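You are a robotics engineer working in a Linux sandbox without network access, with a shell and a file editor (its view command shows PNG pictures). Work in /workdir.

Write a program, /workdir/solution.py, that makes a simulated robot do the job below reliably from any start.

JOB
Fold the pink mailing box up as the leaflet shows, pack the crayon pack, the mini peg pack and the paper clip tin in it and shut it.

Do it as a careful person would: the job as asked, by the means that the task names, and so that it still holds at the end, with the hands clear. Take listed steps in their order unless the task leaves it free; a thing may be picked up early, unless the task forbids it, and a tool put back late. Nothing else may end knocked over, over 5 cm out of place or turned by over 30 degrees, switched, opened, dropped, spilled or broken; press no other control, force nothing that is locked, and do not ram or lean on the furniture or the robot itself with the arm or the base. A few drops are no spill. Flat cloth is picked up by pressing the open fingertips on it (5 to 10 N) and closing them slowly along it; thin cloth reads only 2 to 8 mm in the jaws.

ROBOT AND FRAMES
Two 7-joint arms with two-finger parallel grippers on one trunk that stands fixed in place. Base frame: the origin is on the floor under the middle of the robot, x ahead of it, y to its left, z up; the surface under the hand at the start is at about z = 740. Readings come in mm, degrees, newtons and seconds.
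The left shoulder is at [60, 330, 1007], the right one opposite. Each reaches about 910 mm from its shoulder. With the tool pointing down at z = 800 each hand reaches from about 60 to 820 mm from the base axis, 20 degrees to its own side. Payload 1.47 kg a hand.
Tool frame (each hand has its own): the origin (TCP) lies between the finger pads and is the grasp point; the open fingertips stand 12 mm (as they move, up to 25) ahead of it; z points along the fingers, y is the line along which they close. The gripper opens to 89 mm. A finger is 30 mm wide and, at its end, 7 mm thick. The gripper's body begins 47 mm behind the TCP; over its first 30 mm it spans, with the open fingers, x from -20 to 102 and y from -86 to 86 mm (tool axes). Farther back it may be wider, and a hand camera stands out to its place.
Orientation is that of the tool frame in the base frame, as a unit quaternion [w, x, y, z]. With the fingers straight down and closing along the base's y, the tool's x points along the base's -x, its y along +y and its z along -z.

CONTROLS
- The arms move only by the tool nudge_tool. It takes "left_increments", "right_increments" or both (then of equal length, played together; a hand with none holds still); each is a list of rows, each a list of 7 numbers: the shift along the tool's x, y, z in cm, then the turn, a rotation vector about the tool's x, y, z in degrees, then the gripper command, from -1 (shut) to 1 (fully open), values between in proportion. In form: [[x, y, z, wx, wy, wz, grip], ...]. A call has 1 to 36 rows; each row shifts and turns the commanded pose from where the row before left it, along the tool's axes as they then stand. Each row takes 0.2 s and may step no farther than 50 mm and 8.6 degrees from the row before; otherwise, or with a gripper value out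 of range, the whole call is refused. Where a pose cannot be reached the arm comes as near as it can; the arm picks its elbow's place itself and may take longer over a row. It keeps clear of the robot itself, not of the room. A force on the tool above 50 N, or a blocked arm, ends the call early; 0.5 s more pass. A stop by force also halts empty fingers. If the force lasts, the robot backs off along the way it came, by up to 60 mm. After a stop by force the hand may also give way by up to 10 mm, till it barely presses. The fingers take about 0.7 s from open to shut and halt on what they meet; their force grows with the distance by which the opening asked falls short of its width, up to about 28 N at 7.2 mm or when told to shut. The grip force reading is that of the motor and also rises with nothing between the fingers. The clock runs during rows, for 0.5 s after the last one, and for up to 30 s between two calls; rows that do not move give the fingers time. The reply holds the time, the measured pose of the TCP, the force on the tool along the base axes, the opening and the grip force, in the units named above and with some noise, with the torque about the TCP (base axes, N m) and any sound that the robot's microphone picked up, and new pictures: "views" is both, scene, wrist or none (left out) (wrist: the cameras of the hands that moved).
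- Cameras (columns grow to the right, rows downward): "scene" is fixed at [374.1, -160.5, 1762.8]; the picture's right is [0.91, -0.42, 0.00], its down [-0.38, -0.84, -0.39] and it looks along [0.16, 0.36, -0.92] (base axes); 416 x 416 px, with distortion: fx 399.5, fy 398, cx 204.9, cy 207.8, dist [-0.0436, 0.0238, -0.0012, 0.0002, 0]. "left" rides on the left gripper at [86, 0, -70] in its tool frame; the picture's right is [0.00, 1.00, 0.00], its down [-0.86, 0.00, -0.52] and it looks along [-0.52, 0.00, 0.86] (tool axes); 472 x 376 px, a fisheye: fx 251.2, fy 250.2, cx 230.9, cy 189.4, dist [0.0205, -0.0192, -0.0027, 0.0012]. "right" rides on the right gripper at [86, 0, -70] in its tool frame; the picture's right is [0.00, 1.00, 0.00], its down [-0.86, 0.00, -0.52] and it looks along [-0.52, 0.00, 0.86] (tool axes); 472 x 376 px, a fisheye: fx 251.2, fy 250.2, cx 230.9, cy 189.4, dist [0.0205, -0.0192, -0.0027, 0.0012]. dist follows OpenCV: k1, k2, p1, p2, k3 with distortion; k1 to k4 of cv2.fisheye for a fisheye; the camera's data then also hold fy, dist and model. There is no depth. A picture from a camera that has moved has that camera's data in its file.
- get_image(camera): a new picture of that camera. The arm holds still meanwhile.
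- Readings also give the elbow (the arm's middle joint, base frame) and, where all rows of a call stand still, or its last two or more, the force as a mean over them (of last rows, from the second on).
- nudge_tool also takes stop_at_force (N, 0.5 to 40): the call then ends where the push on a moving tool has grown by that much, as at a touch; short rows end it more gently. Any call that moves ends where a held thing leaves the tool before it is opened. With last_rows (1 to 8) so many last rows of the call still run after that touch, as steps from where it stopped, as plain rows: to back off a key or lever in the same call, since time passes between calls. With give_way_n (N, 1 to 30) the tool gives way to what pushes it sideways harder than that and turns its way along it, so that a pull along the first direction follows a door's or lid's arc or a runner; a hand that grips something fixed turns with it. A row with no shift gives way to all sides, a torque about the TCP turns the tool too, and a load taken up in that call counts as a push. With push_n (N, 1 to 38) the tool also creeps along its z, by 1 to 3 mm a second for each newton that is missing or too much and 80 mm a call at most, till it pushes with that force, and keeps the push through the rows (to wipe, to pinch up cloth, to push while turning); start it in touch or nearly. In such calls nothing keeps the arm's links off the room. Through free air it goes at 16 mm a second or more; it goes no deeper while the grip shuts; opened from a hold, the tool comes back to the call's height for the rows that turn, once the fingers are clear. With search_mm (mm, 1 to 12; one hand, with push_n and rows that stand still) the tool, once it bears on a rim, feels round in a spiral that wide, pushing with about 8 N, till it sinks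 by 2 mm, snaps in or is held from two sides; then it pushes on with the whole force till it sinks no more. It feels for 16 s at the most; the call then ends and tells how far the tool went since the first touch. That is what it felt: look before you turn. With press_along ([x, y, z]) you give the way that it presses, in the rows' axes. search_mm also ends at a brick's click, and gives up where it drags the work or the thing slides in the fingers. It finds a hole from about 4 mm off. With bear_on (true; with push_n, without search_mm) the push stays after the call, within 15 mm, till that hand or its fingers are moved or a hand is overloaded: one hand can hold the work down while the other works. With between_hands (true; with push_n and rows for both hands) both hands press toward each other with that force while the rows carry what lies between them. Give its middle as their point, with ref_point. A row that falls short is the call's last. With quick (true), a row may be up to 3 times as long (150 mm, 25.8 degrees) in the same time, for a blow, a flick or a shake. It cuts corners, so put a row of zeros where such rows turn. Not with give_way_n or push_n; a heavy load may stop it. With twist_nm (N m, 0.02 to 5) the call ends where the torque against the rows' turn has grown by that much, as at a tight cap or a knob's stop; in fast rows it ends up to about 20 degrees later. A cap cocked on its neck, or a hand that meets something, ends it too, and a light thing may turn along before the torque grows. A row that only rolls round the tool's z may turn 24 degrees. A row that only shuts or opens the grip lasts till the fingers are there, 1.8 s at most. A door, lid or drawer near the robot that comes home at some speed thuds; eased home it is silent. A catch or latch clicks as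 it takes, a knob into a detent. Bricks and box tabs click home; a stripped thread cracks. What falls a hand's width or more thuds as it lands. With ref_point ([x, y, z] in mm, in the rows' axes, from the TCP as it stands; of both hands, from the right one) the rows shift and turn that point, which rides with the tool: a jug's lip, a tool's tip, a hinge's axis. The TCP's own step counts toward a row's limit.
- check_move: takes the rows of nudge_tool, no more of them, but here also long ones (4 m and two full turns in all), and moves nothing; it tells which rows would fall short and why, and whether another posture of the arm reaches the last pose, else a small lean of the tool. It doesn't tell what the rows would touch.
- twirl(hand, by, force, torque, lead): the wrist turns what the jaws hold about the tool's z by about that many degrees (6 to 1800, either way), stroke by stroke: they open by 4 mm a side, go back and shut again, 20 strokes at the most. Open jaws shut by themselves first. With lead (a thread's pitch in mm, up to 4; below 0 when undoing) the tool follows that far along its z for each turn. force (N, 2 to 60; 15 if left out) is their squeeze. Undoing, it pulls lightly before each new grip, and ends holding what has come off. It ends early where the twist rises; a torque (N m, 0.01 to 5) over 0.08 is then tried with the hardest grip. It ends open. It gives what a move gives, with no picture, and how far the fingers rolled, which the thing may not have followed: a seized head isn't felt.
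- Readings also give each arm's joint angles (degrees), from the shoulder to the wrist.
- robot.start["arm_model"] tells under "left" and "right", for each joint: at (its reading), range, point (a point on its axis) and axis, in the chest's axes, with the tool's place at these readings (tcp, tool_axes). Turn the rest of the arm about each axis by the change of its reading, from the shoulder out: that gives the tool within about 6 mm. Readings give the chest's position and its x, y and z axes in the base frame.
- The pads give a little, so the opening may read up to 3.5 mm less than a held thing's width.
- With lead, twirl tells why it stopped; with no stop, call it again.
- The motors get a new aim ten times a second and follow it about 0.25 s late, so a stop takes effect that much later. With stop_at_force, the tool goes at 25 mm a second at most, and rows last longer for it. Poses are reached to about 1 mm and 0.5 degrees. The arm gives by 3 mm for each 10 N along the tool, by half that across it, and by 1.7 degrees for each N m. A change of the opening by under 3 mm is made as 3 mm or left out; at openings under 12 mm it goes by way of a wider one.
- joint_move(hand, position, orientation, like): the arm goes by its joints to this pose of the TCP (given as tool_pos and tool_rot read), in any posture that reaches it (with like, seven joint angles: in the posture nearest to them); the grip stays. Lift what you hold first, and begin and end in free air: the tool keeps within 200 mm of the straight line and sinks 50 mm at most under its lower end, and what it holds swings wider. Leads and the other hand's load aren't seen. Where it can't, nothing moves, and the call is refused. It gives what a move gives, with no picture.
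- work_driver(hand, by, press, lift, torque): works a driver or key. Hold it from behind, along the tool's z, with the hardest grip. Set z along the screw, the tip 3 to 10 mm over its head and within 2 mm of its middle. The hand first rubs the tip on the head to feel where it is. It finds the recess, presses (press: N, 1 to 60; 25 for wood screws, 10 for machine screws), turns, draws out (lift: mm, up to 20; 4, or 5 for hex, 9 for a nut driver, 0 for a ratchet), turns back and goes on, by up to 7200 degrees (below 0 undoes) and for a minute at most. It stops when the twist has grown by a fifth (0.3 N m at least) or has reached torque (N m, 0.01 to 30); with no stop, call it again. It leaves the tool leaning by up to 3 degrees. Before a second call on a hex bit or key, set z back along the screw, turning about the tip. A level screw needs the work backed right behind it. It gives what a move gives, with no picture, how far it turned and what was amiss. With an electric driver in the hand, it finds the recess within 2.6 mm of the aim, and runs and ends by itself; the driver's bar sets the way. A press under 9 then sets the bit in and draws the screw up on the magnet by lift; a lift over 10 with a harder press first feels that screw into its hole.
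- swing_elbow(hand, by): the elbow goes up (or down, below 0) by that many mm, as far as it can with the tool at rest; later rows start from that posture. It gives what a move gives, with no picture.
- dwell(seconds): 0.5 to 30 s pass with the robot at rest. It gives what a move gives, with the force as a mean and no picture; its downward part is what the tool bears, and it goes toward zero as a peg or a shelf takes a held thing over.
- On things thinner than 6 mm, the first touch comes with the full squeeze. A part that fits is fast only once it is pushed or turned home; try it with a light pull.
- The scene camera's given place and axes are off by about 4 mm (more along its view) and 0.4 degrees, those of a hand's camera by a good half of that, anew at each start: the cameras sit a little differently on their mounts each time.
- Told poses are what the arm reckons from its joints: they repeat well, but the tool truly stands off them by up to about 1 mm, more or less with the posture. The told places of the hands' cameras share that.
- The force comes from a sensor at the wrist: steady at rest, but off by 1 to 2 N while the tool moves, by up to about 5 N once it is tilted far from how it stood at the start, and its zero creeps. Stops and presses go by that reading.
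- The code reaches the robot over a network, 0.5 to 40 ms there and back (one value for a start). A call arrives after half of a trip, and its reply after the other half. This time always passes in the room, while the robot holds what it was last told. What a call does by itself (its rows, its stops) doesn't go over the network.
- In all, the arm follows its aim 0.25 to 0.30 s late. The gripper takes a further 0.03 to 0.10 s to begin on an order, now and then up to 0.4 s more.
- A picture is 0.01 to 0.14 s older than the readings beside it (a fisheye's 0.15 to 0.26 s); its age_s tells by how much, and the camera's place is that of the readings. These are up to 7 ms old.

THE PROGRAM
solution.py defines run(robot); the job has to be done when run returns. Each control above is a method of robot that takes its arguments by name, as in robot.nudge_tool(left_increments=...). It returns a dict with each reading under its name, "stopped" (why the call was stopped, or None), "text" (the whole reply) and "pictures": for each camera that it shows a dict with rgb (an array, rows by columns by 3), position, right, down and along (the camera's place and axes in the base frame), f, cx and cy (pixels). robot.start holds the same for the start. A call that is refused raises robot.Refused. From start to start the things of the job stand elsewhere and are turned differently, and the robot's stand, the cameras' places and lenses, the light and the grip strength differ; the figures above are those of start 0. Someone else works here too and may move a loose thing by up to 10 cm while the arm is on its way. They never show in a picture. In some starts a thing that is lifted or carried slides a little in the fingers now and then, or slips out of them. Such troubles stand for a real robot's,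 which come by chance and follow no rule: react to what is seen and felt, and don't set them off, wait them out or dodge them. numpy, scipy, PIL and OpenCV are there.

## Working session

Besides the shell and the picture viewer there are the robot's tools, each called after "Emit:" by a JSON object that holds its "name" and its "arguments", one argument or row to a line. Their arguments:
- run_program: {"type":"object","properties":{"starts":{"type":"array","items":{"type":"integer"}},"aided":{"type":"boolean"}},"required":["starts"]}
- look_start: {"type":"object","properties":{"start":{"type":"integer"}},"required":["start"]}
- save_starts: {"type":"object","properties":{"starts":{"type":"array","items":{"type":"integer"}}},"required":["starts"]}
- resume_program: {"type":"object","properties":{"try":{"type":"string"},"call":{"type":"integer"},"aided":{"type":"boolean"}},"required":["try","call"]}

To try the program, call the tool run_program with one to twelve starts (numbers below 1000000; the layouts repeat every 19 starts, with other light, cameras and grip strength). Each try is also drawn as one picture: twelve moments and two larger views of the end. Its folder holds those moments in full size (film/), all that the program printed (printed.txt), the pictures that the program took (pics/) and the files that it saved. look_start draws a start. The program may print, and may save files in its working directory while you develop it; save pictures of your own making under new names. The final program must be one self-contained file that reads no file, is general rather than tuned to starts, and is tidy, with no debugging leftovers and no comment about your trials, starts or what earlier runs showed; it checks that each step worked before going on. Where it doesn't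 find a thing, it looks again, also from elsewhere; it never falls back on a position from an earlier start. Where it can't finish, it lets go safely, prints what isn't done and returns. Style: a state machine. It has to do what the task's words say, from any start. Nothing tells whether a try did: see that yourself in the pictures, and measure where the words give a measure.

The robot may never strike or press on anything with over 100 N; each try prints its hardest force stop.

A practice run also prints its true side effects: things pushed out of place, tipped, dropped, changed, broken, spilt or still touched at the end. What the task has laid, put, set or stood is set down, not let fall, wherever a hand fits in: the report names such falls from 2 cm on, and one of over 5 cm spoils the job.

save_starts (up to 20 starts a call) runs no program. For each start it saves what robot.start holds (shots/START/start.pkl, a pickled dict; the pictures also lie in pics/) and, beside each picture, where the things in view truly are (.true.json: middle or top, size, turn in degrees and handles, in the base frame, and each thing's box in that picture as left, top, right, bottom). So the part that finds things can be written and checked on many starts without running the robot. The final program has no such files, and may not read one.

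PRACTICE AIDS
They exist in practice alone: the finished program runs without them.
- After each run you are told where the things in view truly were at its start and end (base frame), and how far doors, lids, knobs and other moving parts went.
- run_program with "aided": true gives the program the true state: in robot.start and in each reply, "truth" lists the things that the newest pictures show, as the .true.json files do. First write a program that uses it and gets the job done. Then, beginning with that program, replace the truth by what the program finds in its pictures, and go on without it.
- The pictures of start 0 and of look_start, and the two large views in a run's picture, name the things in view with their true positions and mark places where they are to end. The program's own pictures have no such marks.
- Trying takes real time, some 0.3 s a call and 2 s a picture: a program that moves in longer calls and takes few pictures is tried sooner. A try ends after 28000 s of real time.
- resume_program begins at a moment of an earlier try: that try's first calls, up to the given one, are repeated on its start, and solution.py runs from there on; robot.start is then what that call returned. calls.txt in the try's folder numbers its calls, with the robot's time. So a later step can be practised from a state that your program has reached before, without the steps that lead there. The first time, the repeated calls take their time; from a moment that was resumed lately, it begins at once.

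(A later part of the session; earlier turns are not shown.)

```bash
cd /workdir && cat src/c_vision.py
```

```text
# --------------------------------------------------------------------------------------- vision

CREASE_SPREAD, MOUNT_SPREAD = 3.0, [2, 2, 2, 0.25, 0.25, 0.25]


def pink(r, g, b):
    return np.minimum(r + b - 2 * g, 4 * (r - b) + 0.2)


def teal(r, g, b):
    return np.minimum(g - r, 1.5 * (b - r))


def yellow(r, g, b):
    return np.minimum(g - b, r - b)


def purple(r, g, b):
    return np.minimum(b - g, 2 * (b - r))


class Camera:
    """What is learnt about a hand's camera: its colour cast and how it sits on its mount."""

    def __init__(self):
        self.white = None
        self.mount = np.zeros(6)


class Picture:
    """A fisheye picture, with the hands that stand in its way."""

    def __init__(self, data, camera, hands):
        self.data, self.camera = data, camera
        self.eye = vec(*data['position'])
        self.axes = np.array([data['right'], data['down'], data['along']], float)
        self.rgb = cv2.GaussianBlur(np.asarray(data['rgb'], np.float32), (0, 0), 0.6)
        self.blocks = [(rot, position, low - 4, high + 4) for position, rot, width in hands
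                       for low, high in hand_blocks(width)[:9 if length(position - self.eye) < 115 else None]]
        self.bright = self.rgb.mean(2)
        if camera.white is None:
            plain = self.rgb[(self.bright > 90) & (self.rgb.max(2) < 245)]
            camera.white = np.median(plain / plain.mean(1, keepdims=True), 0).astype(np.float32)
        red, green, blue = np.moveaxis(self.rgb, 2, 0)
        self.card = (red + blue - 2 * green) / (cv2.GaussianBlur(self.bright, (0, 0), 5) + 15)

    def colour(self, measure):
        """A colour measure of each pixel, whatever the light."""
        balanced = self.rgb / self.camera.white
        return measure(*np.moveaxis(balanced / (balanced.mean(2, keepdims=True) + 15), 2, 0))

    def project(self, points, mount=None):
        mount = self.camera.mount if mount is None else mount
        rays = (points - self.eye) @ self.axes.T - mount[:3]
        rays = rays - np.cross(np.radians(mount[3:]), rays)
        radius = length(rays[..., :2]) + 1e-9
        angle = np.minimum(np.arctan2(radius, rays[..., 2]), 1.4)
        bent = angle * np.polyval(list(self.data['dist'])[::-1] + [1], angle ** 2)
        focal, centre = vec(self.data['f'], self.data['fy']), vec(self.data['cx'], self.data['cy'])
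        return rays[..., :2] * (bent / radius)[..., None] * focal + centre

    def shows(self, points, margin=2):
        """Which points lie inside the picture with no hand before them."""
        flat = points.reshape(-1, 3)
        pixels = self.project(flat)
        seen = ((pixels >= margin) & (pixels < vec(*self.bright.shape[::-1]) - 1 - margin)).all(1)
        seen &= length(pixels - vec(self.data['cx'], self.data['cy'])) < self.data['f'] - margin
        seen[seen] = ~blocked(self.eye, flat[seen], self.blocks)
        return seen.reshape(points.shape[:-1])

    def read(self, image, points):
        return read_pixels(image, self.project(points))


def read_pixels(image, pixels):
    pixels = np.asarray(pixels, np.float32)
    rows = pixels.reshape(len(pixels), -1, 2)
    values = cv2.remap(image, rows, None, cv2.INTER_LINEAR, borderMode=cv2.BORDER_REPLICATE)
    return values.reshape(pixels.shape[:-1])


def pink_evidence(pictures, points):
    """From -1 to 1, how surely the pictures show pink at these points; near cameras count more."""
    votes, weights = np.zeros(points.shape[:-1]), np.zeros(points.shape[:-1])
    for picture in pictures:
        glare = picture.rgb[..., 0] > 230
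        image = np.where(glare, (picture.card - 0.015) / 0.03, (picture.colour(pink) - 0.1) / 0.07)
        vote = picture.read(np.where(picture.bright < 30, -0.3, image.clip(-1, 1)), points)
        weight = picture.shows(points) * (300 / length(points - picture.eye)) ** 2
        votes, weights = votes + vote * weight, weights + weight
    return (votes / (weights + 0.03)).astype(np.float32)


def find_box(pictures, angles, headings=range(-180, 180, 3)):
    """Where on the table the box, folded this far, matches the pink best; None if nowhere well."""
    cell, storey, half = 5.0, 25.0, 55
    xs, ys = np.arange(-100, 1150, cell), np.arange(-750, 750, cell)
    points = face_points(Frame(0, 0, 0), angles) - BLANK_MIDDLE - TABLE * EZ
    layers = np.round(points[:, 2] / storey).astype(int).clip(0)
    evidence = [pink_evidence(pictures, grid(xs, ys, TABLE + CARD + storey * k)) for k in range(layers.max() + 1)]
    best = (0.0, None)
    for angle in headings:
        patterns = np.zeros((len(evidence), 2 * half + 1, 2 * half + 1), np.float32)
        np.add.at(patterns, (layers, *np.round((points @ turn(angle * EZ).T)[:, :2].T / cell + half).astype(int)), 1)
        shadow = cv2.morphologyEx(np.uint8(patterns.any(0)), cv2.MORPH_CLOSE, np.ones((3, 3)))
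        patterns[0] -= cv2.dilate(shadow, np.ones((9, 9))) - shadow
        match = sum(cv2.matchTemplate(*pair, cv2.TM_CCORR) for pair in zip(evidence, patterns)) / np.abs(patterns).sum()
        i, j = np.unravel_index(match.argmax(), match.shape)
        if match[i, j] > best[0]:
            origin = Frame(xs[i + half], ys[j + half], angle).world(-BLANK_MIDDLE)
            best = match[i, j], Frame(*origin[:2], angle)
    return best[1] if best[0] > 0.25 else None


def card_edges(picture, places, names):
    """The points of these panels' edges where the picture should show the pink end.

    Gives each point's panel, its flat place, its pixel and the picture's direction out of the pink.
    """
    blocks = {name: (*places[name], PANELS[name].low, PANELS[name].high) for name in PANELS}
    owners, flats, pixels, normals = [], [], [], []
    for name in names:
        panel, (rot, shift) = PANELS[name], places[name]
        eye = (picture.eye - shift) @ rot
        flat = panel.points + CARD / 2 * (np.sign(eye[2] - CARD / 2) * EZ - panel.normals * ~panel.cut[:, None])
        sight = (eye - flat) / length(eye - flat)[:, None]
        facing = np.abs(sight[:, 2])
        depth = (2.5 / np.maximum(facing, 0.2))[:, None] * panel.normals
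        edge, inner, outer = (p @ rot.T + shift for p in (flat, flat - depth, flat + depth))
        others = [block for other, block in blocks.items() if other != name]
        rim = panel.cut & ((sight * panel.normals).sum(1) > 0.5)
        use = (facing > 0.12) & picture.shows(edge, 6) & ~blocked(picture.eye, inner, others)
        beyond = np.where(rim[:, None], edge + 2 * sight @ rot.T, outer - 150 * sight @ rot.T)
        use &= ~blocked(picture.eye, beyond, others)
        pixel = picture.project(edge)
        along = picture.project(edge + np.cross(panel.normals, EZ) @ rot.T) - pixel
        normal = along[:, ::-1] * [1, -1] / (length(along)[:, None] + 1e-9)
        normal *= np.sign((normal * (picture.project(outer) - pixel)).sum(1))[:, None]
        owners += [name] * int(use.sum())
        flats.append(flat[use])
        pixels.append(pixel[use])
        normals.append(normal[use])
    return np.array(owners), np.vstack(flats), np.vstack(pixels), np.vstack(normals)


def pink_drop(picture, pixels, normals, offsets):
    """How much the pink fades across each edge point, at these offsets along its normal."""
    across = normals[:, None, None] * offsets[:, None, None]
    along = (normals[:, ::-1] * [1, -1])[:, None, None] * np.arange(-2, 3)[:, None]
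    middle, half = pixels[:, None, None] + across + along, 1.3 * normals[:, None, None]
    return (read_pixels(picture.card, middle - half) - read_pixels(picture.card, middle + half)).mean(2)


def match_edges(picture, places, names, search):
    """Finds the edges in the picture, within `search` mm of where they are expected."""
    owners, flats, pixels, normals = card_edges(picture, places, names)
    if len(owners) == 0:
        return owners, flats, pixels, normals
    span = max(2.5, search * picture.data['f'] / length(places['bottom'][1] - picture.eye))
    offsets = np.arange(-np.ceil(span), np.ceil(span) + 0.1, 0.5)
    drop = pink_drop(picture, pixels, normals, offsets)
    best = np.clip((drop * (1 - 0.3 * (offsets / span) ** 2)).argmax(1), 1, len(offsets) - 2)
    before, peak, after = (drop[np.arange(len(best)), best + k] for k in (-1, 0, 1))
    good = (peak > 0.05) & (peak >= before) & (peak > after)
    found = offsets[best] + 0.25 * (before - after) / np.minimum(before - 2 * peak + after, -1e-6)
    return owners[good], flats[good], (pixels + normals * found[:, None])[good], normals[good]


def fit_box(pictures, frame, angles, names, free=(), cameras=(), searches=(8, 4, 2)):
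    """Fits the box's place, the `free` creases and the `cameras`' mounts to the panels' edges.

    Gives the frame, the angles, and the share of the expected edge points that agree with them.
    """
    spread = vec(10, 10, 4, *[CREASE_SPREAD] * len(free), *MOUNT_SPREAD * len(cameras))

    def unpack(values):
        changed = {**angles, **{name: angles.get(name, 0) + values[3 + i] for i, name in enumerate(free)}}
        return frame.moved(*values[:3]), changed, dict(zip(cameras, values[3 + len(free):].reshape(-1, 6)))

    def misses(values):
        moved, changed, mounts = unpack(values)
        places, parts = place_panels(moved, changed), []
        for picture, (owners, flats, pixels, normals) in zip(pictures, matches):
            points = np.zeros_like(flats)
            for name in set(owners):
                points[owners == name] = flats[owners == name] @ places[name][0].T + places[name][1]
            parts.append(((picture.project(points, mounts.get(picture.camera)) - pixels) * normals).sum(1))
        return np.concatenate(parts)

    def costs(values, scale):
        miss = misses(values) / scale
        return np.r_[scale * np.sign(miss) * np.sqrt(np.log1p(miss ** 2)), values / spread]

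    values = np.concatenate([np.zeros(3 + len(free))] + [camera.mount for camera in cameras])
    for search in searches:
        matches = [match_edges(p, place_panels(*unpack(values)[:2]), names, search) for p in pictures]
        values = least_squares(costs, values, args=(search / 3,), x_scale=spread, max_nfev=15).x
        for camera, mount in unpack(values)[2].items():
            camera.mount = mount
    return (*unpack(values)[:2], int((np.abs(misses(values)) < 1.2).sum()))


def crease_angle(pictures, frame, angles, name, most):
    """The fold angle at which a panel's edges stand out best."""
    def strength(angle):
        places, drops = place_panels(frame, {**angles, name: angle}), [[]]
        for picture in pictures:
            _, _, pixels, normals = card_edges(picture, places, family(name))
            if len(pixels):
                drops.append(pink_drop(picture, pixels, normals, vec(-1, 0, 1)).mean(1))
        drops = np.concatenate(drops)
        return np.clip(drops, -0.2, 0.2).sum() / (len(drops) + 5)

    return float(max(np.arange(0, most + 1, 2.0), key=strength))


def find_thing(picture, thing, around, span, height=THING_HEIGHT):
    """Looks for a thing's top within `span` of a point; gives its frame and how well it matches."""
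    cell = 1.0 if span < 200 else 2.5
    size = int((thing.radius + 15) / cell)
    xs, ys = (c + np.arange(-int(span / cell) - size, int(span / cell) + size + 1) * cell for c in around[:2])
    top = grid(xs, ys, TABLE + height)
    colour = np.sqrt(np.clip(picture.read(picture.colour(thing.colour), top) / 0.8, 0.05, 1))
    evidence = (colour - 0.45) * picture.shows(top)
    spots = grid(*[np.arange(-size, size + 1) * cell] * 2, 0)
    best = (0.0, None)
    for angle in [0] if thing.round else np.arange(0, 180, 2 * cell):
        local = np.abs(spots @ turn(angle * EZ))[..., :2]
        if thing.round:
            outside = length(local) - thing.label[0] / 2
            bands = (outside > -5) & (outside < 0), (outside > 0) & (outside < 5), (outside > 8) & (outside < 14)
        else:
            outside, off_label = ((local - vec(*extent) / 2).max(-1) for extent in (thing.size, thing.label))
            bands = (off_label > 0) & (outside < 0), (off_label > -5) & (off_label < 0), (outside > 8) & (outside < 14)
        pattern = sum(weight * band / band.sum() for weight, band in zip((1, -0.7, -0.5), bands))
        match = cv2.matchTemplate(evidence.astype(np.float32), pattern.astype(np.float32), cv2.TM_CCORR)
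        i, j = np.unravel_index(match.argmax(), match.shape)
        if match[i, j] > best[0]:
            best = float(match[i, j]), Frame(xs[i + size], ys[j + size], angle)
    return best[1], best[0]


def fit_label(picture, thing, frame, heights):
    """The frame near this one, and the height, at which the rim of a thing's label stands out best."""
    colour, best = np.sqrt(np.clip(picture.colour(thing.colour), 0.02, 1)), (-np.inf,)
    for height, angle in product(heights, [0] if thing.round else range(-4, 5, 2)):
        turned = frame.moved(0, 0, angle)
        rim, out = turned.world(thing.rim + height * EZ), thing.out @ turned.axes.T
        seen = picture.shows(rim - 3 * out)
        shifts = grid(*[np.arange(-20, 21)] * 2, 0).reshape(-1, 1, 3)
        inside, outside = (picture.read(colour, shifts + (rim + off * out)[seen]) for off in (-1.2, 1.2))
        contrast = (inside - outside if thing.round else outside - inside).mean(1)
        if contrast.max() > best[0]:
            best = contrast.max(), turned.moved(*shifts[contrast.argmax(), 0, :2]), height
    return best[1], best[2], best[0]


def find_leaflet(pictures):
    """The frame at the middle of the leaflet's foot, its x pointing away from the robot."""
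    drawings = np.array(LEAFLET_DRAWINGS, float)
    gaps = np.array([(x, y) for x in (-104, 0, 104) for y in (100, 190)] + [(x, 50) for x in (-180, -15, 45, 170)])
    across, up = np.vstack([drawings, gaps]).T
    spots = np.stack([up * cos(LEAFLET_SLOPE), -across, up * sin(LEAFLET_SLOPE)], -1)
    weights = np.r_[np.full(len(drawings), 1 / len(drawings)), np.full(len(gaps), -1 / len(gaps))]
    images = [cv2.GaussianBlur(np.clip(p.colour(pink), 0, 0.3) * (p.bright > 45), (0, 0), 2.5) for p in pictures]
    best = (0.0, None)
    for xs, ys, angles in ((np.arange(-250, 251, 12), np.arange(-400, 401, 12), range(-40, 41, 4)),
                           (np.arange(-15, 16, 3), np.arange(-15, 16, 3), range(-4, 5))):
        middle = best[1] or Frame(780, 50, 0)
        feet = (grid(xs, ys, 0) + middle.origin).reshape(-1, 1, 3)
        for angle in middle.angle + np.array(angles):
            points = feet + spots @ turn(angle * EZ).T
            score = sum(p.read(image, points) @ weights for p, image in zip(pictures, images)) / len(pictures)
            if score.max() > best[0]:
                best = score.max(), Frame(*feet[score.argmax(), 0, :2], angle)
    return best[1], best[0]


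def find_table_edge(pictures):
    """The frame on the table's near edge, its x pointing onto the table."""
    xs, ys = np.arange(100, 420, 2.0), np.arange(-400, 401, 10.0)
    table = grid(xs, ys, TABLE)
    rise = np.zeros((len(xs) - 4, len(ys)))
    for picture in pictures:
        level, seen = np.log(picture.read(picture.bright, table) + 20), picture.shows(table)
        rise += np.clip(level[4:] - level[:-4], 0, 0.8) * seen[4:] * seen[:-4]
    best = (0.0, None)
    for angle in np.arange(-20, 20.1, 0.5):
        rows = np.arange(len(rise))[:, None] - np.round(ys * np.tan(np.radians(angle)) / 2).astype(int)
        score = (rise[np.clip(rows, 0, len(rise) - 1), np.arange(len(ys))] * (rows >= 0)).mean(1)
        if score.max() > best[0]:
            best = score.max(), Frame(xs[score.argmax() + 2], 0, angle)
    return best[1], best[0]
```

```bash
cd /workdir && cat src/d_arms.py src/e_plan.py
```

```text
# ----------------------------------------------------------------------------------------- arms

HOME_JOINTS = [3, -16, 1, 112, 0, 84, 94]
STILL = (None, None, None)


def wrist_roll(hand, position, rot):
    """About what the arm's last joint reads in this pose; it must not pass 175 either way."""
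    return wrap(SIDE[hand] * (lean_and_roll(rot)[1] - azimuth(position - SHOULDER[hand])))


def glide(hand, start, end, via=None, step=45):
    """Poses from `start` to `end`, rolling the way round that the wrist's range allows."""
    corners = np.array([start[0], (start[0] + end[0]) / 2 if via is None else via, end[0]])
    marks = np.r_[0, np.cumsum(length(np.diff(corners, axis=0)) + 1e-6)]
    (first_lean, first_roll), (last_lean, _) = lean_and_roll(start[1]), lean_and_roll(end[1])
    roll = (azimuth(end[0] - SHOULDER[hand]) - azimuth(start[0] - SHOULDER[hand])
            + SIDE[hand] * (wrist_roll(hand, *end[:2]) - wrist_roll(hand, *start[:2])))
    count = int(max(marks[-1] / step, np.hypot(roll, length(last_lean - first_lean)) / 7.8)) + 1
    return [(vec(*[np.interp(t * marks[-1], marks, column) for column in corners.T]),
             turn(first_lean + (last_lean - first_lean) * t) @ downward(first_roll + roll * t))
            for t in np.linspace(0, 1, count + 1)]


class Arms:
    """Takes the hands through waypoints: (position, orientation, opening), None for 'as it is'."""

    def __init__(self, robot):
        self.robot, self.reply = robot, robot.start
        self.cameras = {hand: Camera() for hand in OTHER}
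        self.aim = {hand: (*self.pose(hand), self.width(hand)) for hand in OTHER}

    def pose(self, hand):
        w, x, y, z = self.reply[hand + '_tool_rot']
        return vec(*self.reply[hand + '_tool_pos']), Rotation.from_quat([x, y, z, w]).as_matrix()

    def width(self, hand):
        return self.reply[hand + '_width']

    def force(self, hand):
        return vec(*self.reply[hand + '_contact_force'])

    def take_pose_as_aim(self, hand):
        self.aim[hand] = (*self.pose(hand), self.aim[hand][2])

    def divide(self, hand, way, step, angle):
        """The way in single rows."""
        last, track = self.aim[hand], []
        for waypoint in way:
            position, rot, width = (old if new is None else new for old, new in zip(last, (*waypoint, None)))
            rotation = turn_between(last[1], rot)
            count = max(1, int(np.ceil(max(length(position - last[0]) / step, length(rotation) / angle) - 1e-6)))
            track += [(last[0] + (position - last[0]) * t, last[1] @ turn(rotation * t), width)
                      for t in np.arange(1, count + 1) / count]
            last = position, rot, width
        return track

    def move(self, hand, way, step=48, angle=8.4, carrying=False, **options):
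        """Follows the way; tells whether the touch asked for with stop_at_force ended it."""
        while way:
            track, last, rows = self.divide(hand, way, step, angle), self.aim[hand], []
            for position, rot, width in track[:36]:
                row = [*((position - last[0]) @ last[1] / 10), *turn_between(last[1], rot), min(width / 44.5 - 1, 1)]
                rows.append([float(value) for value in row])
                last = position, rot, width
            self.reply = self.robot.nudge_tool(**{hand + '_increments': rows}, **options)
            self.aim[hand], way, why = last, track[36:], self.reply['stopped']
            astray = length(self.pose(hand)[0] - last[0]) > 2 and length(self.force(hand)) < 2.5
            if why or astray or 'push_n' in options:
                self.take_pose_as_aim(hand)
            if why and 'as was asked' in why:
                return True
            if why and ('left the tool' not in why or carrying):
                raise Trouble(why)
            if why:
                way = track[int(why.split('row ')[1].split()[0]) - 1:]
        return False

    def arrive(self, hand, way, **options):
        """Follows a way through free air and comes to rest at its end."""
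        goal = self.divide(hand, way, 48, 8.4)[-1][0]
        self.move(hand, list(way) + [STILL] * 2, **options)
        self.take_pose_as_aim(hand)
        if length(self.pose(hand)[0] - goal) > 25:
            raise Trouble('the %s hand does not get there' % hand)

    def shift(self, hand, by, width=None, **options):
        return self.move(hand, [(self.aim[hand][0] + by, None, width)], **options)

    def grip(self, hand, width):
        """Sets the opening and gives what it reads then."""
        self.move(hand, [(None, None, width)] * 4)
        return self.width(hand)

    def push(self, hand, way, force, direction, **options):
        along = [float(value) for value in direction @ self.aim[hand][1]]
        self.move(hand, way, push_n=force, press_along=along, **options)

    def unwind(self, hand, position, rot):
        """Goes by the joints to a pose high over the table, into the arm's roomiest posture."""
        x, y, z, w = Rotation.from_matrix(rot).as_quat().tolist()
        self.reply = self.robot.joint_move(hand=hand, position=position.tolist(), orientation=[w, x, y, z],
                                           like=HOME_JOINTS)
        self.take_pose_as_aim(hand)
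        if self.reply['stopped']:
            raise Trouble(self.reply['stopped'])

    def wound_up(self, hand):
        """Whether the arm has slipped into a posture that leaves its joints little room."""
        joints = self.reply[hand + '_joint angles']
        return joints[5] < -15 or abs(joints[4]) > 150 or max(abs(joints[0]), abs(joints[2])) > 130

    def wait(self, seconds):
        self.reply = self.robot.dwell(seconds=seconds)

    def look(self, hand):
        data = self.robot.get_image(camera=hand)['pictures'][hand]
        return Picture(data, self.cameras[hand], [(*self.pose(each), self.width(each)) for each in OTHER])


# ------------------------------------------------------------------------------------- planning

class Relief:
    """How high the given points stand over each spot of the table, widened by a margin."""

    def __init__(self, points, margin):
        heights = np.full((320, 360), TABLE, np.float32)
        np.maximum.at(heights, self.cells(points), points[:, 2])
        self.heights = cv2.dilate(heights, np.ones((2 * (margin // 5) + 1,) * 2, np.uint8))

    @staticmethod
    def cells(points):
        return tuple(np.clip(((points[:, :2] + (200, 900)) / 5).astype(int), 0, (319, 359)).T)

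    def lift(self, points):
        """How far these points have to rise to be clear."""
        return float((self.heights[self.cells(points)] - points[:, 2]).max())

    def hits(self, points):
        heights = self.heights[self.cells(points)]
        return bool(((heights > points[:, 2]) & (heights > TABLE)).any())


def fingertip(rot, width, toward):
    """The inner edge of the tip of that finger which stands on the side `toward`, in tool axes."""
    return 0, np.sign(rot[:, 1] @ toward) * width / 2, tip(width)


def pressing(box, point, rot):
    """The pose in which the shut fingertips just touch a level face at `point`."""
    lowest = 15 * abs(rot[2, 0]) + 6 * abs(rot[2, 1])
    return box.pose(vec(*point) + lowest * EZ, rot, (0, 0, tip(0)))


class Fold:
    """The poses in which one finger scoops a panel up by its free edge and bends it over."""

    def __init__(self, hand, name, along, roll):
        self.hand, self.name, self.panel = hand, name, PANELS[name]
        self.hinge = self.panel.hinge + along * np.abs(np.cross(self.panel.out, EZ))
        self.steep, self.slanted = (downward(roll, azimuth(self.panel.out), lean) for lean in (6, 22))
        self.finger = fingertip(self.slanted, 30, self.panel.out)

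    def beside(self, box):
        out = self.panel.out
        return *box.pose(self.hinge + (self.panel.reach + 7) * out, self.steep, fingertip(self.steep, 40, out)), 40

    def at(self, box, point):
        return *box.pose(point, self.slanted, self.finger), 30

    def beyond(self, box, angle):
        return self.at(box, self.hinge + (self.panel.reach + 9) * self.panel.ray(angle))

    def bending(self, box, angle, depth=13):
        ray = self.panel.ray(angle)
        edge = self.hinge + self.panel.reach * ray + CARD / 2 * self.panel.ray(angle - 90)
        return self.at(box, edge + depth * (self.slanted[:, 2] if angle < 68 else -ray))


def ease(hand, position, rot, *_):
    """How far a pose is from the limits of the arm and of the wrist's roll."""
    return min(reach_left(hand, position, rot) - 10, 160 - abs(wrist_roll(hand, position, rot)))


def plan_first_side(box, relief, edge):
    """Which side to fold where the blank lies, and how; gives the fold and where to hold the card."""
    options = []
    for sign, hand, offset, roll in product((1, -1), OTHER, range(-90, 91, 45), (0, 180)):
        away = offset - 90 * sign
        fold = Fold(hand, side(sign), -30 * cos(away), roll)
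        hold = (35 * cos(away), -sign * (25 + 25 * cos(offset)), CARD), downward(away, away, 18)
        holder = *pressing(box, *hold), 0
        poses = [fold.beside(box)] + [fold.bending(box, angle) for angle in (30, 90, SIDE_BEND)]
        wrists = [(p - WRIST * rot[:, 2])[1] for p, rot, _ in (poses[-1], holder)]
        margins = [min(ease(hand, *pose) for pose in poses), ease(OTHER[hand], *holder),
                   SIDE[hand] * (wrists[0] - wrists[1]) - 40, edge.local(poses[0][0])[0] - 35]
        if min(margins) > -40:
            margins.append(2 * min(hand_gap(pose, holder) for pose in poses[2:]) - 10)
            margins.append(-100 if any(relief.hits(hand_corners(*pose)) for pose in poses + [holder]) else 100)
            options.append((min(margins) + 0.1 * np.minimum(margins, 100).mean(), fold, hold))
    if not options:
        raise Trouble('no side of the blank is within reach')
    return max(options, key=lambda option: option[0])[1:]


def blank_distance(points):
    """How far points, given in the box's frame, lie outside the flat blank."""
    return np.minimum(*[length(np.maximum(np.abs(points[..., :2] - middle) - half, 0)) for middle, half in BLANK_PARTS])


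def plan_slide(box, goal, turning, hand, pinch, leaflet, things, edge):
    """The frames through which to drag the blank so that it stays clear of all else, and their cost."""
    spots = np.vstack([leaflet.world(LEAFLET_FOOTPRINT)] + [thing.frame.origin for thing in things])
    radii = np.r_[np.full(len(LEAFLET_FOOTPRINT), 30), [thing.radius + 20 for thing in things]]
    weights = np.r_[np.full(len(LEAFLET_FOOTPRINT), 20), [0.5] * len(things)]
    corners = np.array([(*(middle + half * signs), 0) for middle, half in BLANK_PARTS
                        for signs in product((1, -1), (1, -1))])
    start = box.world(BLANK_MIDDLE)
    middles = grid(np.arange(start[0] % 20 + 260, 780, 20), np.arange(start[1] % 20 - 360, 440, 20), TABLE)
    moves = list(product(range(-2, 3), range(-2, 3)))
    angles = box.angle + np.r_[np.zeros(6), np.linspace(0, turning, int(abs(turning) / 8) + 2), np.full(6, turning)]
    cost, choices = 1e6 * (length(middles - start) > 1), []
    for angle in angles:
        axes = turn(angle * EZ)
        origins = middles - axes @ BLANK_MIDDLE
        outline, grip = origins[:, :, None] + corners @ axes.T, origins + axes @ pinch
        near = np.maximum(radii - blank_distance((spots - origins[:, :, None]) @ axes), 0) @ weights
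        limits = [outline[..., 0].min(2) - PLATFORM_EDGE, ROOM_WIDTH - np.abs(outline[..., 1]).max(2),
                  edge.local(origins)[..., 0] - 90, 690 - length((grip - SHOULDER[hand])[..., :2]),
                  grip[..., 0] - 280, 150 + SIDE[hand] * grip[..., 1]]
        padded = np.pad(cost, 2, constant_values=1e9)
        ways = np.array([padded[2 - i:, 2 - j:][:len(cost), :cost.shape[1]] + i * i + j * j for i, j in moves])
        cost = ways.min(0) + near + 20 * np.maximum(-np.array(limits), 0).sum(0)
        choices.append(ways.argmin(0))
    cell = np.unravel_index(length(middles - goal.world(BLANK_MIDDLE)).argmin(), cost.shape)
    total, frames = cost[cell], [Frame(*goal.origin[:2], angles[-1])]
    for angle, choice in zip(angles[::-1], choices[::-1]):
        frames.insert(0, Frame(*(middles[cell] - turn(angle * EZ) @ BLANK_MIDDLE)[:2], angle))
        cell = tuple(np.subtract(cell, moves[choice[cell]]))
    return total, [box] + frames


def plan_drag(box, goal, sign, leaflet, things, edge):
    """The hand, its roll and the frames for dragging the blank by a raised side, as far as the wrist allows."""
    options, pinch, shortest = [], vec(0, sign * HALF_WIDTH, PINCH_HEIGHT), wrap(goal.angle - box.angle)
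    turnings = [shortest] + [shortest - 360 * np.sign(shortest)] * int(abs(shortest) > 130)
    for hand, turning in product(OTHER, turnings):
        cost, frames = plan_slide(box, goal, turning, hand, pinch, leaflet, things, edge)
        for roll in (0, 180):
            rolls = np.unwrap([wrist_roll(hand, *frame.pose(pinch, downward(roll))) for frame in frames], period=360)
            count = int(np.cumprod(np.abs(rolls) < 155).sum())
            if count > 1:
                options.append((cost + 0.3 * np.abs(rolls).max() + 100 * (len(frames) - count),
                                hand, roll, frames, count))
    return min(options, key=lambda option: option[0])[1:]


def plan_parking(thing, hand, others, frames, leaflet, edge):
    """The nearest free spot within the hand's easy reach that these frames of the blank leave free."""
    def room(points, blanks):
        ahead, across = np.abs(leaflet.local(points)[:, :2] - (LEAFLET_DEPTH / 2, 0)).T
        gaps = [np.maximum(ahead - LEAFLET_DEPTH / 2, across - LEAFLET_WIDTH / 2) - 20]
        gaps += [length(points - other.frame.origin) - other.radius for other in others]
        return np.min(gaps + [blank_distance(frame.local(points)) for frame in blanks], 0) - thing.radius

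    spots = grid(np.arange(300, 800, 10), np.arange(-450, 451, 10), TABLE).reshape(-1, 3)
    margins = [room(spots, frames) - 40, room((spots + thing.frame.origin) / 2, []) / 5,
               edge.local(spots)[:, 0] - 50 - thing.radius, 670 - length((spots - SHOULDER[hand])[:, :2]),
               SIDE[hand] * spots[:, 1] + 100]
    return spots[np.argmin(length(spots - thing.frame.origin) - 50 * np.minimum(np.min(margins, 0), 0))]


def plan_pull(thing, relief):
    """The hand and the pose in which its shut fingertips best reach the top of a thing."""
    options = []
    for hand, lean, swerve in product(OTHER, range(10, 61, 10), (0, 30, -30)):
        toward = azimuth(SHOULDER[hand] - thing.frame.origin) + swerve - thing.frame.angle
        point = (thing.floor + THING_HEIGHT) * EZ - 4 * heading(toward)
        pose = thing.frame.pose(point, downward(toward + 180, toward, lean), (-15, 0, tip(0)))
        if not relief.hits(hand_corners(*pose, 0)):
            margin = min(ease(hand, *pose), SIDE[hand] * pose[0][1] + 150, 30)
            options.append((margin - 0.2 * (lean + abs(swerve)), hand, pose))
    if not options:
        raise Trouble('there is no way to reach the %s' % thing.name)
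    return max(options, key=lambda option: option[0])[1:]


class Grasp:
    """A way to take a thing from above, across its width or along its length."""

    def __init__(self, hand, thing, roll):
        self.hand, self.thing, self.roll = hand, thing, roll
        self.width = thing.size[0 if roll % 180 else 1]
        self.opening = min(self.width + 22, 88)

    def pose(self, frame, floor):
        return frame.pose((0, 0, floor + 3), downward(self.roll), (0, 0, tip(self.width)))


def plan_grasp(thing, relief, rolls):
    """The easiest grasp that is within reach and clear of all else; None if there is none."""
    options = [(0, None)]
    for hand, roll in product(OTHER, rolls):
        grasp = Grasp(hand, thing, roll)
        position, rot = grasp.pose(thing.frame, thing.floor)
        margin = min(ease(hand, position, rot), ease(hand, position + 75 * EZ, rot), SIDE[hand] * position[1] + 150)
        if margin > 0 and not relief.hits(hand_corners(position, rot, grasp.opening)):
            options.append((min(margin, 40) + 0.05 * (SIDE[hand] * position[1] + 150), grasp))
    return max(options, key=lambda option: option[0])[1]
```

```bash
cd /workdir && sed -n 1,380p src/f_job.py
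```

```text
# ------------------------------------------------------------------------------ hands at the box

VIEWS = ((450, 300, 1100), (400, 140, 940), (580, 200, 1100), (330, 400, 1050))
OWN_ROLL = {FRONT_HAND: 0, BACK_HAND: 180}
FLOOR_LOW, FLOOR_HIGH = vec(-53, -74), vec(48, 74)
THING_SEEN = 0.23
SLIDE = 19.0  # how far a carried thing is kept above all else, as it may slide down in the fingers


def view_pose(hand, view):
    return vec(*view) * (1, SIDE[hand], 1), downward(90 * SIDE[hand])


class Worker:
    """What is known of the table, and the looks and moves that the steps of the job are made of."""

    def __init__(self, robot):
        self.arms = Arms(robot)
        self.box = self.leaflet = self.edge = self.carried = None
        self.angles, self.unsure, self.locked, self.holds = {}, set(), set(), {}
        self.things = [Thing('crayon pack', (92, 44), (80, 30), teal, 4),
                       Thing('mini peg pack', (62, 40), (53.5, 27), yellow, 51),
                       Thing('paper clip tin', (48, 48), (41.5, 41.5), purple, -47)]

    def relief(self, margin, without=None):
        points = [self.leaflet.world(LEAFLET_BOARD)]
        points += [thing.frame.world(thing.top + thing.floor * EZ) for thing in self.things if thing is not without]
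        if without is not self.box:
            points.append(face_points(self.box, self.angles))
        return Relief(np.vstack(points), margin)

    def unload(self, hand, by=30):
        """Ends a hold; the arm springs back before the fingers leave the card."""
        if self.holds.pop(hand, None):
            self.arms.move(hand, [(self.arms.aim[hand][0] + by * EZ, None), STILL, STILL], step=10)
            self.arms.take_pose_as_aim(hand)

    def travel(self, hand, position, rot, width):
        """Takes the empty hand straight up, across above everything, and straight down to a pose."""
        self.unload(hand)
        if self.arms.wound_up(hand):
            self.arms.shift(hand, max(TABLE + 300 - self.arms.aim[hand][0][2], 0) * EZ)
            self.arms.unwind(hand, *view_pose(hand, VIEWS[0]))
        start, relief = self.arms.aim[hand], self.relief(20)
        poses = glide(hand, start, (position, rot))
        top = max([TABLE + 100] + [p[2] + relief.lift(hand_corners(p, r, width)) + 20 for p, r in poses])
        way = [(vec(p[0], p[1], max(p[2], top)), r, width) for p, r in poses]
        self.arms.arrive(hand, [way[0][:2]] + way[1:] + [(position, rot)])

    def rest(self, hand):
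        position = vec(430, 340 * SIDE[hand], TABLE + 220)
        if length(self.arms.aim[hand][0] - position) > 5:
            self.travel(hand, position, downward(70 * SIDE[hand]), 89)

    def overview(self, view=VIEWS[0]):
        """A picture by each hand from high over its side of the table."""
        for hand in (FRONT_HAND, BACK_HAND):
            pose = view_pose(hand, view)
            if self.box:
                self.travel(hand, *pose, 89)
            self.arms.unwind(hand, *pose)
            self.arms.arrive(hand, [(None, None, 89)])
        return [self.arms.look(hand) for hand in OTHER]

    def spot_things(self, pictures, things):
        """Finds these things anywhere on the table; tells whether all were there."""
        found = [max((find_thing(picture, thing, (550, 0), 600) for picture in pictures), key=lambda f: f[1])
                 for thing in things]
        for thing, (frame, score) in zip(things, found):
            if score > THING_SEEN:
                thing.frame, thing.floor = frame, CARD * self.over_bottom(frame)
        return all(score > THING_SEEN for _, score in found)

    def over_bottom(self, frame):
        return bool(self.box and (np.abs(self.box.local(frame.origin)[:2]) < (HALF_DEPTH, HALF_WIDTH)).all())

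    def middle_of_edge(self, name):
        (rot, shift), panel = place_panels(self.box, self.angles)[name], PANELS[name]
        return rot @ (panel.hinge + panel.reach * panel.out) + shift

    def expect(self, angles):
        """Notes where these creases should come to rest; the next look finds out where they did."""
        self.angles.update(angles)
        self.unsure.update(angles)

    def measure(self, pictures, searches=(8, 4, 2), cameras=()):
        """Brings the box's place and its creases up to date."""
        box, angles = self.box, dict(self.angles)
        if self.unsure:
            steady = set(PANELS).difference(*map(family, self.unsure))
            box = fit_box(pictures, box, angles, steady, searches=searches)[0]
        for name in [name for name in PANELS if name in self.unsure]:
            angles[name] = crease_angle(pictures, box, angles, name, 110 if 'ear' in name or 'wing' in name else 92)
        box, angles, agreeing = fit_box(pictures, box, angles, PANELS, sorted(set(angles) - self.locked), cameras, searches)
        if agreeing < 30:
            raise Trouble('the box is not where it was')
        self.box, self.angles, self.unsure = box, angles, set()

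    def locate(self, headings):
        """Looks over the whole table for the box and for the things that are not yet packed."""
        pictures, loose, found = [], [thing for thing in self.things if not thing.packed], False
        for view in VIEWS:
            pictures += self.overview(view)
            box = None if found else find_box(pictures, self.angles, self.box.angle + np.array(headings))
            if box:
                self.box, found = box, True
                self.measure(pictures, (14, 7, 3))
            if found and not self.spot_things(pictures, loose):
                self.travel(FRONT_HAND, *self.box.pose((-30, 0, 200), downward(0)), 89)
                pictures.append(self.arms.look(FRONT_HAND))
            if found and self.spot_things(pictures, loose):
                return
        raise Trouble('the box or a thing to pack is not to be seen')

    def inspect(self, hand, x, z=150, searches=(8, 4, 2)):
        """Looks at the box from one of its ends."""
        self.travel(hand, *self.box.pose((x, 0, z), downward(OWN_ROLL[hand])), 89)
        self.measure([self.arms.look(each) for each in OTHER], searches)

    def circle(self, hand):
        """Pictures of the blank by one hand, from three sides."""
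        self.rest(OTHER[hand])
        way, pictures = (self.box.world(BLANK_MIDDLE / 2) - SHOULDER[hand]) * (1, 1, 0), []
        spot = SHOULDER[hand] + way * min(1, 590 / length(way))
        for swerve, height in ((-110, 130), (0, 240), (110, 130)):
            self.travel(hand, vec(*spot[:2], TABLE + height), downward(azimuth(way) + swerve), 89)
            pictures.append(self.arms.look(hand))
        return pictures

    def look_round(self):
        """With both hands free, looks at the folded box from its front and from one side."""
        self.rest(BACK_HAND)
        pictures = []
        for point, roll in (((60, 0, 170), 0), ((20, 70, 170), 90)):
            self.travel(FRONT_HAND, *self.box.pose(point, downward(roll)), 89)
            pictures.append(self.arms.look(FRONT_HAND))
        self.measure(pictures, (12, 6, 3))
        return pictures

    def need(self, name, least, most=180):
        if not least <= self.angles[name] <= most:
            raise Trouble('the %s stands at %.0f degrees' % (name, self.angles[name]))

    def touch_down(self, hand, position, above=7):
        """Lowers the hand gently on to what should lie at this height."""
        self.arms.move(hand, [(position + above * EZ, None)])
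        if not self.arms.move(hand, [(position - 8 * EZ, None)], step=3, stop_at_force=3):
            raise Trouble('the %s hand meets nothing' % hand)

    def hold(self, hand, point, rot, force=30):
        """Bears down on the card with shut fingertips, and keeps doing so."""
        if self.holds.get(hand) != point:
            position, rot = pressing(self.box, point, rot)
            self.travel(hand, position + 25 * EZ, rot, 0)
            self.touch_down(hand, position)
            self.arms.push(hand, [STILL] * 5, force, -EZ, bear_on=True)
            self.holds[hand] = point
            if self.arms.force(hand)[2] < force / 2:
                raise Trouble('the %s hand slips off the card' % hand)

    def scoop(self, fold, top=52, force=10):
        """Presses a finger against a flat panel's edge, lifts it by that, and slips under it.

        The push may shift the card a little, and the hand that holds it goes along.
        """
        arms, hand, reach = self.arms, fold.hand, fold.panel.reach
        position, rot, width = fold.beside(self.box)
        self.travel(hand, position + 25 * EZ, rot, width)
        self.touch_down(hand, position, 5)

        def ray(angle):
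            return self.box.axes @ fold.panel.ray(angle)

        holder = arms.pose(OTHER[hand])[0]
        arms.push(hand, [(arms.aim[hand][0] - EZ, None)] + [STILL] * 6, 7, -ray(0))
        for first in np.arange(3) * top / 3:
            centre = arms.aim[hand][0] - reach * ray(first)
            arc = [(centre + reach * ray(angle), None) for angle in first + np.arange(1, 7) * top / 18]
            arms.push(hand, arc, force, -ray(first + top / 6))
        arms.arrive(hand, [(arms.aim[hand][0] + 20 * ray(top - 15), None)], step=10)
        self.box = self.box.moved(*(arms.pose(OTHER[hand])[0] - holder)[:2])
        arms.move(hand, [fold.beyond(self.box, 25), fold.beyond(self.box, 6)], step=10, angle=6)

    def bend(self, fold, top, seconds):
        """Folds a panel to `top`, keeps it there for a while and lets it spring back gently."""
        arms, hand, now = self.arms, fold.hand, self.angles.get(fold.name, 0)
        self.expect({fold.name: SPRING * top})
        if now < 20:
            self.scoop(fold)
        else:
            self.travel(hand, *fold.beyond(self.box, max(now - 25, 6)))
        first, back = max(now - 25, 22), max(50, 0.45 * top)
        arms.move(hand, [fold.bending(self.box, angle) for angle in [first, *steps(first, top, 9)]], step=8)
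        arms.wait(seconds)
        way = [fold.bending(self.box, angle) for angle in steps(top, back, 14)]
        arms.move(hand, way + [fold.bending(self.box, back, -12)], step=14)

    def bend_ear(self, end, sign, top):
        """Sweeps an ear in round its upright crease with the shut fingers."""
        hand = FRONT_HAND if end > 0 else BACK_HAND
        rot = downward(OWN_ROLL[hand], azimuth((end, sign)), 24)
        corners = np.array(list(product((-15, 15), (-6.2, 6.2), (0,)))) @ rot.T

        def pose(angle):
            ray, ahead = (vec(end * cos(a), -sign * sin(a), 0) for a in (angle, angle + 90))
            crease = vec(end * EAR_HINGE, sign * (HALF_WIDTH + 3), np.interp(angle, (20, 70), (13, 22)))
            point = crease + np.interp(angle, (0, 90), (40, 38)) * ray - (CARD / 2 + (corners @ ahead).max()) * ahead
            return self.box.pose(point, rot, (0, 0, tip(0)))

        first = self.angles.get(ear(end, sign), 0) - 25
        self.expect({ear(end, sign): SPRING * top})
        self.travel(hand, *pose(first), 0)
        self.arms.move(hand, [pose(angle) for angle in steps(first, top, 8)], step=10)
        self.arms.wait(5)
        self.arms.move(hand, [pose(angle) for angle in steps(top, 60, 12)], step=12)

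    def close_look(self, hand, thing):
        """Finds a thing near where it is thought to be; gives how far off it was."""
        before = thing.frame
        frame, score = find_thing(self.arms.look(hand), thing, before.origin, 130, thing.floor + THING_HEIGHT)
        if score < THING_SEEN:
            raise Trouble('the %s is not where it was' % thing.name)
        turned = 0 if thing.round else wrap(frame.angle - before.angle, 180)
        thing.frame = Frame(*frame.origin[:2], before.angle + turned)
        return length(frame.origin - before.origin) + abs(turned)

    def parking(self, thing, hand, frames):
        others = [other for other in self.things if other is not thing]
        return Frame(*plan_parking(thing, hand, others, frames, self.leaflet, self.edge)[:2], thing.frame.angle)

    def lies_still(self, hand, thing, position, rot, width):
        """Brings the hand over a thing and tells whether that is still where it was thought to be."""
        self.rest(OTHER[hand])
        self.travel(hand, position + 75 * EZ, rot, width)
        return self.close_look(hand, thing) < 12

    def draw_near(self, thing):
        """Slides a thing that cannot be gripped to a free spot, with the fingertips on its top."""
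        hand, (position, rot) = plan_pull(thing, self.relief(5, thing))
        before = thing.frame.origin
        if self.lies_still(hand, thing, position, rot, 60):
            position = position + thing.frame.origin - before
            pull = self.parking(thing, hand, [self.box]).origin - thing.frame.origin
            pull *= 110 / max(length(pull), 110)
            self.arms.arrive(hand, [(position + 30 * EZ, rot, 0), STILL, STILL])
            self.touch_down(hand, position)
            self.arms.push(hand, [STILL] * 4 + [(self.arms.aim[hand][0] + pull, None)], 7, -EZ, step=4)
            self.arms.arrive(hand, [(self.arms.aim[hand][0] + 75 * EZ, None), (None, None, 60), STILL], step=20)
            thing.frame = thing.frame.moved(*pull[:2])
            self.close_look(hand, thing)

    def pick_up(self, thing, rolls):
        """Grips a thing, once it lies still and within reach, with one of these rolls of the hand."""
        for _ in range(6):
            grasp = plan_grasp(thing, self.relief(5, thing), rolls)
            if not grasp:
                self.draw_near(thing)
            elif self.lies_still(grasp.hand, thing, *grasp.pose(thing.frame, thing.floor), grasp.opening):
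                break
        else:
            raise Trouble('the %s cannot be gripped' % thing.name)
        position, rot = grasp.pose(thing.frame, thing.floor)
        self.arms.arrive(grasp.hand, [(position + 60 * EZ, rot), (position + 25 * EZ, rot)])
        if self.arms.move(grasp.hand, [(position, rot)], step=5, stop_at_force=5):
            raise Trouble('the fingers land on the %s' % thing.name)
        self.carried = grasp
        if abs(self.arms.grip(grasp.hand, grasp.width - 10) - grasp.width + 1) > 4:
            raise Trouble('the %s is not in the fingers' % thing.name)
        return grasp

    def carry(self, grasp, goal, height):
        """Carries the thing to `height` over `goal`, on a way that keeps it low and over the table."""
        hand, thing, relief = grasp.hand, grasp.thing, self.relief(10, grasp.thing)
        start, end = grasp.pose(thing.frame, 12), grasp.pose(goal, 12)
        bottom = (thing.frame.world(thing.top - (THING_HEIGHT - 12) * EZ) - start[0]) @ start[1]
        load = np.vstack([hand_corners(np.zeros(3), np.eye(3), grasp.width), bottom])
        options = []
        for via in [None] + [self.box.world((x, y, start[0][2] - TABLE)) for x in (-230, -130, 0) for y in (170, -170)]:
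            poses = glide(hand, start, end, via, 15)
            lifts = np.array([max(relief.lift(load @ rot.T + position) + SLIDE, 0) for position, rot in poses])
            lifts = np.max([np.r_[lifts[0], lifts[:-1]], lifts, np.r_[lifts[1:], lifts[-1]]], 0)
            way = [(position + lift * EZ, rot) for (position, rot), lift in zip(poses, lifts)]
            astray = sum(min(ease(hand, *pose), self.edge.local(pose[0])[0] - 50) < -5 for pose in way)
            options.append((np.mean(lifts + 20) * length(np.diff([p for p, _ in poses], axis=0)).sum() + 1e4 * astray, way))
        way = min(options, key=lambda option: option[0])[1]
        self.arms.arrive(hand, way + [grasp.pose(goal, height)], step=20, carrying=True)
        thing.frame = goal

    def set_down(self, grasp, goal, floor):
        """Sees how the thing sits in the fingers, lowers it on to `goal` and lets go."""
        hand, thing = grasp.hand, grasp.thing
        height = self.arms.pose(hand)[0][2] - grasp.pose(goal, 0)[0][2] + THING_HEIGHT
        held, top, contrast = fit_label(self.arms.look(hand), thing, goal, height - np.arange(-2, 15, 2))
        if contrast < 0.1:
            raise Trouble('the %s is not in the fingers' % thing.name)
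        aim = goal.moved(*(goal.origin - held.origin)[:2], goal.angle - held.angle)
        position, rot = grasp.pose(aim, floor + height - top)
        self.arms.arrive(hand, [(vec(*position[:2], self.arms.aim[hand][0][2]), rot), (position + 24 * EZ, rot)],
                         step=20, carrying=True)
        self.arms.move(hand, [(position - 6 * EZ, rot)], step=3, stop_at_force=3, carrying=True)
        self.release(grasp)
        thing.frame, thing.floor = goal, floor
        self.arms.arrive(hand, [(position + 80 * EZ, rot)], step=20)
        self.close_look(hand, thing)

    def release(self, grasp):
        self.arms.grip(grasp.hand, grasp.width + 12)
        self.carried = None

    def put_aside(self, thing, frames):
        """Moves a thing to a spot within easy reach that these frames of the blank leave free."""
        grasp = self.pick_up(thing, range(0, 360, 30 if thing.round else 90 if thing.size[0] < 70 else 180))
        goal = self.parking(thing, grasp.hand, frames)
        self.carry(grasp, goal, 25)
        self.set_down(grasp, goal, 0)

    def let_go(self):
        """Sets down what is carried, frees both hands and takes them up."""
        if self.carried:
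            hand = self.carried.hand
            if self.arms.width(hand) > self.carried.width - 5:
                self.arms.shift(hand, (TABLE + 20 - self.arms.aim[hand][0][2]) * EZ, step=4, stop_at_force=3)
            self.release(self.carried)
        for hand in sorted(OTHER, key=lambda each: each in self.holds):
            if hand not in self.holds and 1.5 < self.arms.width(hand) < 25:
                self.arms.grip(hand, 36)
            self.arms.shift(hand, max(TABLE + 110 - self.arms.aim[hand][0][2], 0) * EZ, step=10)
        self.holds.clear()


# -------------------------------------------------------------------------------- state machine

# The states that can be begun anew after a failure, in their order.
TASKS = {'survey': 'find the blank and the things', 'fold_first_side': 'fold the first side up',
         'drag_blank': 'bring the blank within reach',
         'fold_sides': 'fold the second side up', 'fold_front_ears': 'fold the front ears in',
         'fold_back_ears': 'fold the back ears in', 'raise_front': 'raise the front wall',
         'roll_front': 'roll the front wall over and lock it', 'fold_wings': 'fold the wings and the flap',
         'raise_back': 'raise the back wall', 'pack': 'pack the things', 'lower_lid': 'shut the lid',
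         'finish': 'take the hands away'}
TRIES = 5
LOCKED = {side(1): 89, side(-1): 89, ear(1, 1): 90, ear(1, -1): 90, 'front wall': 90, 'wall top': 82, 'inner wall': 98}
# About where the creases spring back to when one of these tasks is broken off.
SPRUNG = {'roll_front': {'front wall': 52, 'wall top': 25, 'inner wall': 65},
          'lower_lid': {'back wall': 60, 'lid': 45, 'flap': 52}}


class Job(Worker):
    """Each state is a method: it does one step, checks it, and names the state that follows."""

    task = 'survey'

    def survey(self):
        pictures = self.overview(VIEWS[0])
        for view in VIEWS[1:]:
            pictures += self.overview(view)
            high = [picture for picture in pictures if picture.eye[2] > 1100]
            (leaflet, seen), (edge, sharp), box = find_leaflet(high), find_table_edge(high), find_box(pictures, {})
            if box and seen > 0.05 and sharp > 0.2 and self.spot_things(pictures, self.things):
                self.box, self.leaflet, self.edge = box, leaflet, edge
                self.measure(pictures, searches=(14, 7, 3))
                return 'calibrate'
        raise Trouble('the blank, the leaflet or a thing to pack is not to be seen')

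    def calibrate(self):
        """Learns how the cameras sit on the hands, from views of the blank with the wrists turned."""
        pictures = self.circle(FRONT_HAND) + self.circle(BACK_HAND)
        self.measure(pictures, (12, 6, 3, 2), list(self.arms.cameras.values()))
        return 'fold_first_side'

    def work_place(self):
        """Where the box is folded: with room for the fingers toward the table's edge and the leaflet."""
        nearest = max(self.edge.world((0, y, 0))[0] for y in (-250, 250)) + 160
        farthest = self.leaflet.world(LEAFLET_FOOTPRINT)[:, 0].min() - 185
        return Frame(max(min(460, farthest), nearest), -40, WORK_ANGLE)

    def fold_first_side(self):
        if max(self.angles.get(side(sign), 0) for sign in (1, -1)) > 65:
            return 'drag_blank'
        fold, (point, rot) = plan_first_side(self.box, self.relief(10, self.box), self.edge)
```

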